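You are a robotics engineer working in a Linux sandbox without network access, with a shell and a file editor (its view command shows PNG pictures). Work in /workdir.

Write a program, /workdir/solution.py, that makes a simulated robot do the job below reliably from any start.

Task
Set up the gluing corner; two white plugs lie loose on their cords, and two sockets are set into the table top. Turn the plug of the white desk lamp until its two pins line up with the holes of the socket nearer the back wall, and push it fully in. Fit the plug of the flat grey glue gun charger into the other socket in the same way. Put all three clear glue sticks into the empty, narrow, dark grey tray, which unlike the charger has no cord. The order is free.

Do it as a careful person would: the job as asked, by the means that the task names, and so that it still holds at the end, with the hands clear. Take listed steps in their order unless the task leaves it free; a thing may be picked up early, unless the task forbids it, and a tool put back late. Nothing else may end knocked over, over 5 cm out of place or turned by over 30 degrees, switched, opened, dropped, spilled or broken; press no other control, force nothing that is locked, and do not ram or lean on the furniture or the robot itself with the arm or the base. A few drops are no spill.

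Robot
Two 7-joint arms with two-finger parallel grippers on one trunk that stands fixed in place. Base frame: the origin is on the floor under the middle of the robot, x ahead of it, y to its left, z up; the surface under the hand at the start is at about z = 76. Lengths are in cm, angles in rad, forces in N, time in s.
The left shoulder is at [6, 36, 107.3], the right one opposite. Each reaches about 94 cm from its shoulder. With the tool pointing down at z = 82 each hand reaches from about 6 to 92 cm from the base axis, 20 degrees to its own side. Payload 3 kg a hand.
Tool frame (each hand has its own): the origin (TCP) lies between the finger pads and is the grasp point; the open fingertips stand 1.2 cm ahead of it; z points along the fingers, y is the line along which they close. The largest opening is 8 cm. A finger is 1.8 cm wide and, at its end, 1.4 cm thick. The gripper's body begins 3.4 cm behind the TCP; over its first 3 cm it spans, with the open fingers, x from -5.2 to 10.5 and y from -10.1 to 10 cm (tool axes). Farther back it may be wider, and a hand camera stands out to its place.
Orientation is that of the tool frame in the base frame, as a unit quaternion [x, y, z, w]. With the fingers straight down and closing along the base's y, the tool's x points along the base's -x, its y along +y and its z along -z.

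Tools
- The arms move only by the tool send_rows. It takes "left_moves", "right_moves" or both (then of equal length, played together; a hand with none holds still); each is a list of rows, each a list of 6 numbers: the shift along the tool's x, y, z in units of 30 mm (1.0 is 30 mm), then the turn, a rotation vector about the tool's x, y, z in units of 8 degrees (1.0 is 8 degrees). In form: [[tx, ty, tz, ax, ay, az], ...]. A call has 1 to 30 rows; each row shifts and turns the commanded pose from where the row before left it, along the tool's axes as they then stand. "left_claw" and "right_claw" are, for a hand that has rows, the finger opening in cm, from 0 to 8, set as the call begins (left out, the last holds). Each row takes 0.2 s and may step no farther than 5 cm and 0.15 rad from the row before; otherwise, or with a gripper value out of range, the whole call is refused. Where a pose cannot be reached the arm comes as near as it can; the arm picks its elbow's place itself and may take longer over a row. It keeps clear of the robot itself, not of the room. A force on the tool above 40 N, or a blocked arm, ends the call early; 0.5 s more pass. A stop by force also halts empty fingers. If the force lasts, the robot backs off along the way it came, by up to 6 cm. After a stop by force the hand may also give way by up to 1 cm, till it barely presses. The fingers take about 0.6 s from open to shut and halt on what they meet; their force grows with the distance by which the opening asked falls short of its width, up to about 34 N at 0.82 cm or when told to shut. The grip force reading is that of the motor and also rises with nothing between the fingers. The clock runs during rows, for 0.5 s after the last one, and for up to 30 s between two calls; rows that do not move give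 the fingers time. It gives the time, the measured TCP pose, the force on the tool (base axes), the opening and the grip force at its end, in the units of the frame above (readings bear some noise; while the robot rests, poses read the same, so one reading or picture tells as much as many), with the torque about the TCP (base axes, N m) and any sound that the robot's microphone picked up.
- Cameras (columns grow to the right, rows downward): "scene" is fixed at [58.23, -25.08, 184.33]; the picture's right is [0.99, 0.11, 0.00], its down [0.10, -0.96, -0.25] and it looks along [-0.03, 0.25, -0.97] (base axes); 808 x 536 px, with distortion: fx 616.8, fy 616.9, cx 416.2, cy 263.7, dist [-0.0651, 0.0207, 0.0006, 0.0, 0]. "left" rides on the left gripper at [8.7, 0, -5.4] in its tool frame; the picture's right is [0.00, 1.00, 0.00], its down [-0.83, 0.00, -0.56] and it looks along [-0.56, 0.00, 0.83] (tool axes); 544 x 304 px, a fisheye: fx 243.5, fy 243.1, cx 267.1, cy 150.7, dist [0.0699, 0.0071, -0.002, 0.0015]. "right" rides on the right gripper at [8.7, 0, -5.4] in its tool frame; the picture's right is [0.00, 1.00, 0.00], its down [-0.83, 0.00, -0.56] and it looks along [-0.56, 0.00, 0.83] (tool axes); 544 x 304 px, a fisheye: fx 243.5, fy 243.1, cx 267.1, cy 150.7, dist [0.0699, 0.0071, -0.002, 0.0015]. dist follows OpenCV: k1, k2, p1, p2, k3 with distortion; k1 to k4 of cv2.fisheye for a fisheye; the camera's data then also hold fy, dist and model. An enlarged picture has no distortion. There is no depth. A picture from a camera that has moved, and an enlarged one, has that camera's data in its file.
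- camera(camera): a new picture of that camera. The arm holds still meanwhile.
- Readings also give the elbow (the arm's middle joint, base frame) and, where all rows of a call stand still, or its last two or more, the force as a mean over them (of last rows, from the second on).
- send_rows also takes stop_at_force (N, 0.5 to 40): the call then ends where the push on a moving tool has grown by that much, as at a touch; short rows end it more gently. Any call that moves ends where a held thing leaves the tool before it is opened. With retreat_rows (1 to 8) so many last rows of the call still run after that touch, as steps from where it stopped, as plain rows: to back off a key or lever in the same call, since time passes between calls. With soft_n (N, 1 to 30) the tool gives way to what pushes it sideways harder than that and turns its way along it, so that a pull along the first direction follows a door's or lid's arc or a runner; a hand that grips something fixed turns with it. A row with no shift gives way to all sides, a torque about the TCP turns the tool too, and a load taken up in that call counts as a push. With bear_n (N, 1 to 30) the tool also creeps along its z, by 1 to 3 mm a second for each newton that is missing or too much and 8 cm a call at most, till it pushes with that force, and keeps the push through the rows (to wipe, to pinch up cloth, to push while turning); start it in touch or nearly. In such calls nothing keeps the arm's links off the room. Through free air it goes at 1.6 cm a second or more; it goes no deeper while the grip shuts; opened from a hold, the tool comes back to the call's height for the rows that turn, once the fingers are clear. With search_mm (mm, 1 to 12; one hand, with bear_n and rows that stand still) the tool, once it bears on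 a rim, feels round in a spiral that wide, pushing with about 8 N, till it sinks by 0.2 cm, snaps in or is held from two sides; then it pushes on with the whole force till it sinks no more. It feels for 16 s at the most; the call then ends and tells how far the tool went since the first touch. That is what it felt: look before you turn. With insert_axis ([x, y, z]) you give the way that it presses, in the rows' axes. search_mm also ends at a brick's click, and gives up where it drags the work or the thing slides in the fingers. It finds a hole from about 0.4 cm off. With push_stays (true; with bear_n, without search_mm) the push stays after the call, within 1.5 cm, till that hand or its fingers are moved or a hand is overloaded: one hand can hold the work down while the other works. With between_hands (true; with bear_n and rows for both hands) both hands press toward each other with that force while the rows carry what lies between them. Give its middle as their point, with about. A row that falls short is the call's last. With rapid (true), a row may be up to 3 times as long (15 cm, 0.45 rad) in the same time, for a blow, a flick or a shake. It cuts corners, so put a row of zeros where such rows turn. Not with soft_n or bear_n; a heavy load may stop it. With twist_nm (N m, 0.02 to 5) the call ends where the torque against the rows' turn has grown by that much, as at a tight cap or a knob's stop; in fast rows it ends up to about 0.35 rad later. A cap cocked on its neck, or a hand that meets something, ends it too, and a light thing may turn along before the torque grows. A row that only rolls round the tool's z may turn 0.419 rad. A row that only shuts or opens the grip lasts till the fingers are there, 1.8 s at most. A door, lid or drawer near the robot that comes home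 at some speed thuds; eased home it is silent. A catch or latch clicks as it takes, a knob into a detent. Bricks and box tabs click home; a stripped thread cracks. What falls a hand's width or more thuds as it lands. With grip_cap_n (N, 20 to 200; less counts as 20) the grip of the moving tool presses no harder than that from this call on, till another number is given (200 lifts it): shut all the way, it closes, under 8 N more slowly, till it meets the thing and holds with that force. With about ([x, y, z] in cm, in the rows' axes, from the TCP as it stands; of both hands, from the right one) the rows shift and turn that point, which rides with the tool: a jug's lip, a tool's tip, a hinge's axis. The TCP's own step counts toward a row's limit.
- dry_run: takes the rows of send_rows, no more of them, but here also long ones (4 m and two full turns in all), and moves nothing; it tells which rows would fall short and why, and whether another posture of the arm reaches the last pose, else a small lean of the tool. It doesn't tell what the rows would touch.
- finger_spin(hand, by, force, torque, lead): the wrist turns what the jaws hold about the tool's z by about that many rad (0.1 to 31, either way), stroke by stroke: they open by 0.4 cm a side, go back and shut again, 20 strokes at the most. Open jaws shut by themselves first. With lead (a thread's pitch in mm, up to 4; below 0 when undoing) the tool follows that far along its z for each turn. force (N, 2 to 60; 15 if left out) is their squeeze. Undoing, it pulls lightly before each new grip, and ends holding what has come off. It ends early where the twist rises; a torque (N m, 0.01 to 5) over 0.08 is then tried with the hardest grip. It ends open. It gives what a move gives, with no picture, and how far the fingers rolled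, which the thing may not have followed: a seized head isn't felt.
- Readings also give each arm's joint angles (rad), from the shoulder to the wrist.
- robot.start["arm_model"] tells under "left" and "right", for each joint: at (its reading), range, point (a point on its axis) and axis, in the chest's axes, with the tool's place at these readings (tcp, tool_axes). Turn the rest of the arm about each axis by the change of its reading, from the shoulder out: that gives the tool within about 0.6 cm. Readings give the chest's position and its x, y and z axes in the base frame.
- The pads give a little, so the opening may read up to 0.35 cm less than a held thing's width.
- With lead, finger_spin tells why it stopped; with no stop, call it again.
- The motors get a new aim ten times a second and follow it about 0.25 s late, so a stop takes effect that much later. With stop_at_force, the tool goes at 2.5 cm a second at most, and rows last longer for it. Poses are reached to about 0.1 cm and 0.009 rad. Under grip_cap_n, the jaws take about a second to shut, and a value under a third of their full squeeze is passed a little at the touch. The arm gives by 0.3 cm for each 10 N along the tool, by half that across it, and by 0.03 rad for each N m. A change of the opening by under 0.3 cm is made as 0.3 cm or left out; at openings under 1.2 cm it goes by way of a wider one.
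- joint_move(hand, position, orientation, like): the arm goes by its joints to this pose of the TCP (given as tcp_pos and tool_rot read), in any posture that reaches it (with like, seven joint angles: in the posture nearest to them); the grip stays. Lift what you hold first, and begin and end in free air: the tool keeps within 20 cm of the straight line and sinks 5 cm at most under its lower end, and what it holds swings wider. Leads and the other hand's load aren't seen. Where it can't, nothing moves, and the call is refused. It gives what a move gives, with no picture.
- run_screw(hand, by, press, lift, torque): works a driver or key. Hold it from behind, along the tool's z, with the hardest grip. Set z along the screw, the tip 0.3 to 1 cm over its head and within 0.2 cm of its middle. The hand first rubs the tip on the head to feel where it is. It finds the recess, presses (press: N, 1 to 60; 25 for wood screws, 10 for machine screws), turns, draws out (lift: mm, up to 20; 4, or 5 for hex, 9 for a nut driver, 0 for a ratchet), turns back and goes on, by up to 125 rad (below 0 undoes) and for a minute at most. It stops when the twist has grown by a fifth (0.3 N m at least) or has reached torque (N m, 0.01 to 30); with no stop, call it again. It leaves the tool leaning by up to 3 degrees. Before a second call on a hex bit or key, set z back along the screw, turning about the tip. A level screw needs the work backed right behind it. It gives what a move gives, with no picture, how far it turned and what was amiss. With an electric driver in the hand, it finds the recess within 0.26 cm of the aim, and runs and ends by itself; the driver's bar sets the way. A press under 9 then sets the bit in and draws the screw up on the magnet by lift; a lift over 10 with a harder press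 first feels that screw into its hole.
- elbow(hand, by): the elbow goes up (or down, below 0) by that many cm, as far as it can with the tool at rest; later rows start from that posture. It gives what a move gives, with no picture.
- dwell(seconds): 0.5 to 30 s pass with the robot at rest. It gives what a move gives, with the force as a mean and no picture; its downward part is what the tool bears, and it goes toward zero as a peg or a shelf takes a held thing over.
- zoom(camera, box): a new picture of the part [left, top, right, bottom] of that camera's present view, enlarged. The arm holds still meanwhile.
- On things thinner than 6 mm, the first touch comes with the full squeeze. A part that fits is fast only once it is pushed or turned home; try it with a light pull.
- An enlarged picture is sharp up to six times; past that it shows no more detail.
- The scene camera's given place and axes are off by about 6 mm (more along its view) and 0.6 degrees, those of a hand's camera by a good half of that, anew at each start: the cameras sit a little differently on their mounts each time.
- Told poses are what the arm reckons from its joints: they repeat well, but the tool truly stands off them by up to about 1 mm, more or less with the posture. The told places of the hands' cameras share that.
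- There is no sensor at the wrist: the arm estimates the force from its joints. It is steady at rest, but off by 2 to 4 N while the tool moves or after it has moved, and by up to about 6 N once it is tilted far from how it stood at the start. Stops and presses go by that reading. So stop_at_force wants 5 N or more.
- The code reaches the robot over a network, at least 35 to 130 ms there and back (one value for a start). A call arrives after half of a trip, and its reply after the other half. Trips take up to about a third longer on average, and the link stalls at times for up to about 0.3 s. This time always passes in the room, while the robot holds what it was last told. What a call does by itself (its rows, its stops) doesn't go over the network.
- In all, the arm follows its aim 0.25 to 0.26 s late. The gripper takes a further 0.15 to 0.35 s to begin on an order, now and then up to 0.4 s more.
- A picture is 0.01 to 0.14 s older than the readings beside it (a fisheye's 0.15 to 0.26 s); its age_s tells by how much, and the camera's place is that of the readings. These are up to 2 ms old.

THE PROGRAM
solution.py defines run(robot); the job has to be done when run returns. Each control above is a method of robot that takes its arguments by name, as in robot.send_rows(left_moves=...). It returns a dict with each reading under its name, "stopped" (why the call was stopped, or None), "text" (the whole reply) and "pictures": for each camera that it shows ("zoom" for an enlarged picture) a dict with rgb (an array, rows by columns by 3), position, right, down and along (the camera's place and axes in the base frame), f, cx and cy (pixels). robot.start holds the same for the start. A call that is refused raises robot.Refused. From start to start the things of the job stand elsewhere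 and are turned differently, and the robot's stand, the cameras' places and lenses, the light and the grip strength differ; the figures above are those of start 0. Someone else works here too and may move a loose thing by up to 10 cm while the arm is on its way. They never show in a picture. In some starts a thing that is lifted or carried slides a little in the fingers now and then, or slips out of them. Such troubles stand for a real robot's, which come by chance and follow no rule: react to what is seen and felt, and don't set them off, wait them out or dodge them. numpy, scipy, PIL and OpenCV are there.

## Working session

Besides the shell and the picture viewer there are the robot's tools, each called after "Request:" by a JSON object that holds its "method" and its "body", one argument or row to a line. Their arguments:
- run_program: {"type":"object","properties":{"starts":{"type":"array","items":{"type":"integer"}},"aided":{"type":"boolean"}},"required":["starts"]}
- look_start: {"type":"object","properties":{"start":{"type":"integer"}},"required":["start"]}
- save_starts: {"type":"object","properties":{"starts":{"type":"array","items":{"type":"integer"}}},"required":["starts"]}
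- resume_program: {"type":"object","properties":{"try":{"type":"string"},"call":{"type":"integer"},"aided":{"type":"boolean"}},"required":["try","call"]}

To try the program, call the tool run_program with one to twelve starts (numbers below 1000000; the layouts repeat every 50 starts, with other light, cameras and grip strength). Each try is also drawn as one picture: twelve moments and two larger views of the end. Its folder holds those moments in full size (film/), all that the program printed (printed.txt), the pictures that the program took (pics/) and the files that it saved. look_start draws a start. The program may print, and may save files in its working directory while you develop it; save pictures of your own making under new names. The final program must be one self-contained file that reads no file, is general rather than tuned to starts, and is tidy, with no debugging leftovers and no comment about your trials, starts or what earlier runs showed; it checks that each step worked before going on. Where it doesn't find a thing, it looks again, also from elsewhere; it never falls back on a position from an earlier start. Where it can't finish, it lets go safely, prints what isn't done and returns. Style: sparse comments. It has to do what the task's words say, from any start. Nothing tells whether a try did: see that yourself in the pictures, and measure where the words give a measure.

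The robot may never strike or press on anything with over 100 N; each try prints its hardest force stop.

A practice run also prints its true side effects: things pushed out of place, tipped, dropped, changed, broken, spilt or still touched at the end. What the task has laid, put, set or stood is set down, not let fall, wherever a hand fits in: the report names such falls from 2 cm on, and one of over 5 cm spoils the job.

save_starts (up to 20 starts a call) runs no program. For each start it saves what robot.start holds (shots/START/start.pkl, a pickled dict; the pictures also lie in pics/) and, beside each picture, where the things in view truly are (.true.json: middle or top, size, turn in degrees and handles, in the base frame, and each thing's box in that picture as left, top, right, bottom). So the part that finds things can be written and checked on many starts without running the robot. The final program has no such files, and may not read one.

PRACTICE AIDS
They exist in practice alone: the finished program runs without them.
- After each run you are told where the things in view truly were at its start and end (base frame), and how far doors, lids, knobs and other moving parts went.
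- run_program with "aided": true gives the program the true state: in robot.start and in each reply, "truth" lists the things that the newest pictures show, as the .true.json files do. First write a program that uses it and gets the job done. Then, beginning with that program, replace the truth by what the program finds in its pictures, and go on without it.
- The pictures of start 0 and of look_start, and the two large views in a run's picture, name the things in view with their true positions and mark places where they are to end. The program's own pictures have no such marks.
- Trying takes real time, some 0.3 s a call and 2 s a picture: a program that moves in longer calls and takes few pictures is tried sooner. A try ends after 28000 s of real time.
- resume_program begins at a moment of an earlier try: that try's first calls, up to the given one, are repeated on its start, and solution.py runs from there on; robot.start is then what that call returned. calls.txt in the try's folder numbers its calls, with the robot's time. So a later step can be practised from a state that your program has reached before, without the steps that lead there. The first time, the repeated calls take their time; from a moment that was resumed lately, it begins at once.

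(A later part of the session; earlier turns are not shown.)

```bash
cd /workdir && cat runs/090_start736/printed.txt; awk '{printf "%s %s %s | ", $1,$2,$4} END {print ""}' runs/090_start736/calls.txt; ls runs/090_start736/pics | tr '\n' ' '; ls runs/090_start736/film; grep -h -o "limit at [0-9]* N" runs/0[5-9]*/log.txt | awk '{print $3}' | sort -n | uniq -c | tail -12
```

```text
1 0.1 camera | 2 1.5 zoom | 3 3.8 send_rows | 4 3.9 zoom | 5 4.2 zoom | 6 4.6 zoom | 7 4.9 camera | 8 7.6 send_rows | 9 10.3 send_rows | 10 10.3 camera | 11 10.4 zoom | 12 10.5 zoom | 13 10.5 zoom | 14 10.6 zoom | 15 10.7 zoom | 16 10.7 zoom | 17 14.2 zoom | 18 39.4 zoom | 19 39.5 zoom | 20 46.2 send_rows | 21 46.2 zoom | 22 48.7 send_rows | 23 50.5 send_rows | 24 51.8 send_rows | 25 55.3 send_rows | 26 55.3 zoom | 27 56.3 send_rows | 28 56.4 zoom | 29 57.3 send_rows | 30 57.4 zoom | 31 58.2 send_rows | 32 59.8 send_rows | 33 61.0 send_rows | 34 62.0 send_rows | 35 63.3 send_rows | 36 71.6 send_rows | 37 74.8 send_rows | 38 74.8 zoom | 39 75.2 zoom | 40 78.0 send_rows | 41 79.8 send_rows | 42 81.1 send_rows | 43 83.8 send_rows | 44 83.8 zoom | 45 84.8 send_rows | 46 84.8 zoom | 47 85.8 send_rows | 48 85.9 zoom | 49 86.7 send_rows | 50 88.3 send_rows | 51 89.8 send_rows | 52 90.8 send_rows | 53 92.7 send_rows | 54 96.4 send_rows | 55 96.5 zoom | 56 99.3 send_rows | 57 101.1 send_rows | 58 102.5 send_rows | 59 104.9 send_rows | 60 104.9 zoom | 61 105.9 send_rows | 62 106.0 zoom | 63 107.0 send_rows | 64 107.0 zoom | 65 107.9 send_rows | 66 108.6 send_rows | 67 110.2 send_rows | 68 111.7 send_rows | 69 112.8 send_rows | 70 114.2 send_rows | 71 117.7 send_rows | 72 117.7 camera | 73 117.8 zoom | 74 117.9 zoom | 75 117.9 zoom | 76 118.0 zoom | 77 118.1 zoom | 78 118.2 zoom | 79 121.5 zoom | 80 146.3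 zoom | 81 146.4 zoom | 82 146.6 zoom | 83 153.9 send_rows | 84 153.9 zoom | 85 158.2 send_rows | 86 160.0 send_rows | 87 161.6 send_rows | 88 161.7 zoom | 89 164.2 send_rows | 90 164.2 zoom | 91 167.2 send_rows | 92 167.2 zoom | 93 167.5 zoom | 94 169.7 send_rows | 95 169.8 zoom | 96 171.6 send_rows | 97 172.7 send_rows | 98 174.6 send_rows | 99 177.2 send_rows | 100 178.6 send_rows | 101 180.0 send_rows | 102 181.3 send_rows | 103 182.7 send_rows | 104 184.1 send_rows | 105 185.4 send_rows | 106 186.6 send_rows | 107 187.7 send_rows | 108 188.7 send_rows | 109 188.7 zoom | 110 191.3 send_rows | 111 192.3 send_rows | 112 193.6 send_rows | 113 200.3 send_rows | 114 200.4 camera | 115 200.5 zoom | 116 200.6 zoom | 117 200.6 zoom | 118 200.7 zoom | 119 200.8 zoom | 120 200.8 zoom | 121 204.2 zoom | 122 227.3 zoom | 123 227.4 zoom | 124 227.6 zoom | 125 227.8 zoom | 126 234.2 send_rows | 127 234.2 zoom | 128 239.3 send_rows | 129 241.1 send_rows | 130 242.3 send_rows | 131 242.4 zoom | 132 244.9 send_rows | 133 245.0 zoom | 134 248.7 send_rows | 135 248.7 zoom | 136 249.1 zoom | 137 250.9 send_rows | 138 251.0 zoom | 139 252.7 send_rows | 140 253.6 send_rows | 141 254.4 send_rows | 142 255.6 send_rows | 143 257.7 send_rows | 144 259.1 send_rows | 145 260.4 send_rows | 146 261.8 send_rows | 147 263.2 send_rows | 148 264.5 send_rows | 149 265.9 send_rows | 150 267.9 send_rows | 151 267.9 zoom | 152 270.4 send_rows | 153 271.4 send_rows | 154 272.8 send_rows | 155 276.4 send_rows | 156 276.5 camera | 157 276.5 zoom | 158 276.6 zoom | 159 276.7 zoom | 160 276.8 zoom | 161 276.8 zoom | 162 276.9 zoom | 163 302.1 zoom | 
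000_left.json 000_left.png 000_right.json 000_right.png 000_scene.json 000_scene.png 001_scene.json 001_scene.png 002_zoom.json 002_zoom.png 004_zoom.json 004_zoom.png 005_zoom.json 005_zoom.png 006_zoom.json 006_zoom.png 007_right.json 007_right.png 011_scene.json 011_scene.png 012_zoom.json 012_zoom.png 013_zoom.json 013_zoom.png 014_zoom.json 014_zoom.png 015_zoom.json 015_zoom.png 016_zoom.json 016_zoom.png 017_zoom.json 017_zoom.png 018_zoom.json 018_zoom.png 019_zoom.json 019_zoom.png 021_zoom.json 021_zoom.png 024_zoom.json 024_zoom.png 030_zoom.json 030_zoom.png 032_zoom.json 032_zoom.png 035_zoom.json 035_zoom.png 045_zoom.json 045_zoom.png 046_zoom.json 046_zoom.png 053_zoom.json 053_zoom.png 055_zoom.json 055_zoom.png 057_zoom.json 057_zoom.png 066_zoom.json 066_zoom.png 072_zoom.json 072_zoom.png 074_zoom.json 074_zoom.png 076_zoom.json 076_zoom.png 086_scene.json 086_scene.png 087_zoom.json 087_zoom.png 088_zoom.json 088_zoom.png 089_zoom.json 089_zoom.png 090_zoom.json 090_zoom.png 091_zoom.json 091_zoom.png 092_zoom.json 092_zoom.png 093_zoom.json 093_zoom.png 094_zoom.json 094_zoom.png 096_zoom.json 096_zoom.png 097_zoom.json 097_zoom.png 099_zoom.json 099_zoom.png 104_zoom.json 104_zoom.png 106_zoom.json 106_zoom.png 109_zoom.json 109_zoom.png 110_zoom.json 110_zoom.png 112_zoom.json 112_zoom.png 128_zoom.json 128_zoom.png 134_scene.json 134_scene.png 135_zoom.json 135_zoom.png 136_zoom.json 136_zoom.png 137_zoom.json 137_zoom.png 138_zoom.json 138_zoom.png 139_zoom.json 139_zoom.png 140_zoom.json 140_zoom.png 141_zoom.json 141_zoom.png 142_zoom.json 142_zoom.png 144_zoom.json 144_zoom.png 145_zoom.json 145_zoom.png 146_zoom.json 146_zoom.png 148_zoom.json 148_zoom.png 153_zoom.json 153_zoom.png 155_zoom.json 155_zoom.png 157_zoom.json 157_zoom.png 158_zoom.json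 158_zoom.png 160_zoom.json 160_zoom.png 175_zoom.json 175_zoom.png 180_scene.json 180_scene.png 181_zoom.json 181_zoom.png 182_zoom.json 182_zoom.png 183_zoom.json 183_zoom.png 184_zoom.json 184_zoom.png 185_zoom.json 185_zoom.png 186_zoom.json 186_zoom.png 187_zoom.json 187_zoom.png 00_0s.png
01_10s.png
02_52s.png
03_63s.png
04_84s.png
05_102s.png
06_118s.png
07_167s.png
08_200s.png
09_227s.png
10_268s.png
11_302s.png
      1 40
      1 41
      3 44
      2 45
      1 48
      1 53
      1 62
```

View /workdir/runs/090_start736/film.png

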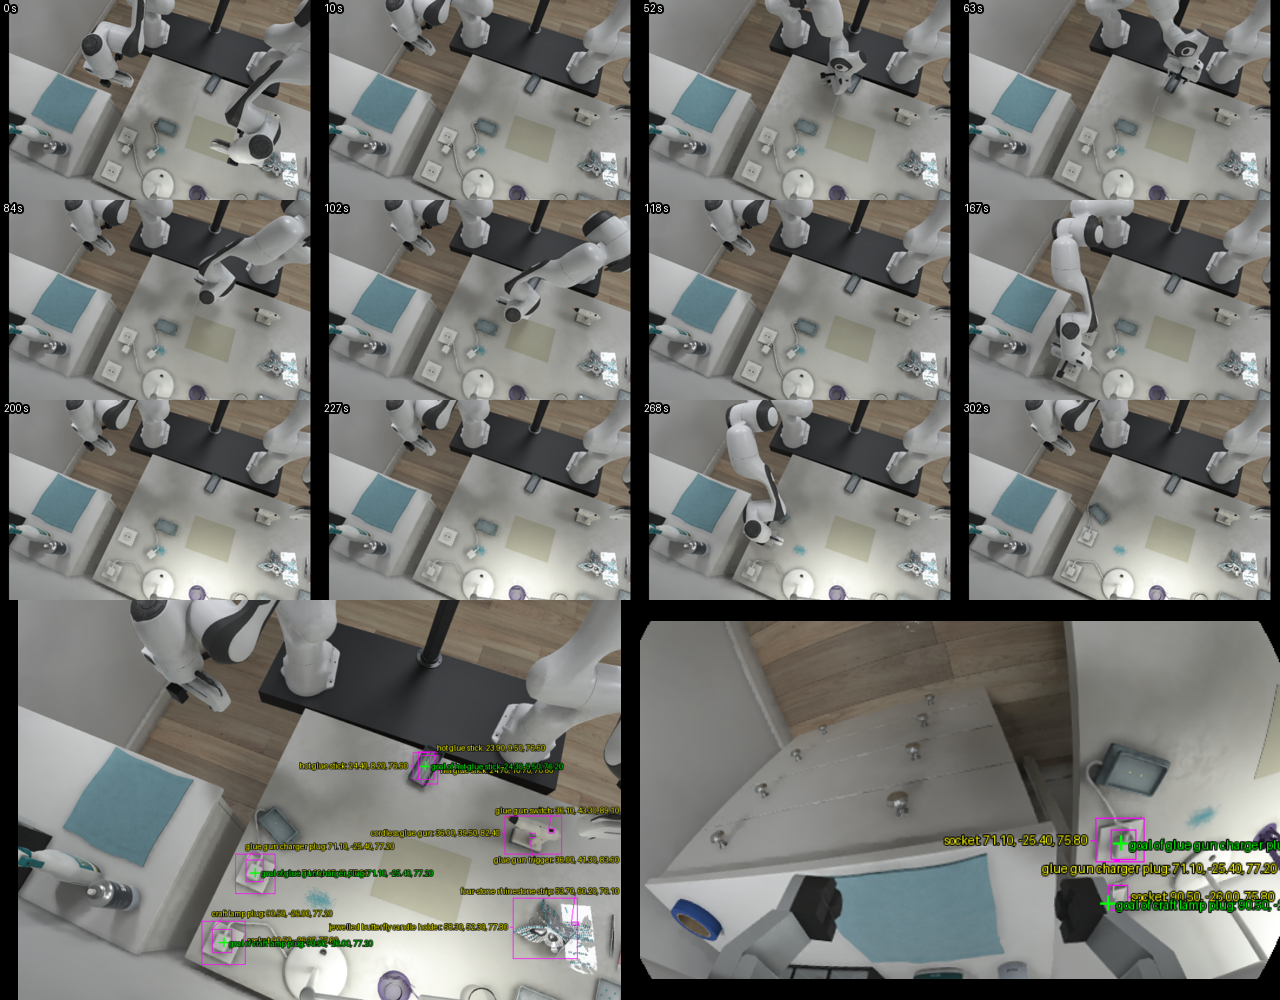

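```bash
cd /workdir && cmp solution.py dev/solution_final_090.py && cmp solution.py runs/090_start737/solution.py && echo same
```

```text
same
```

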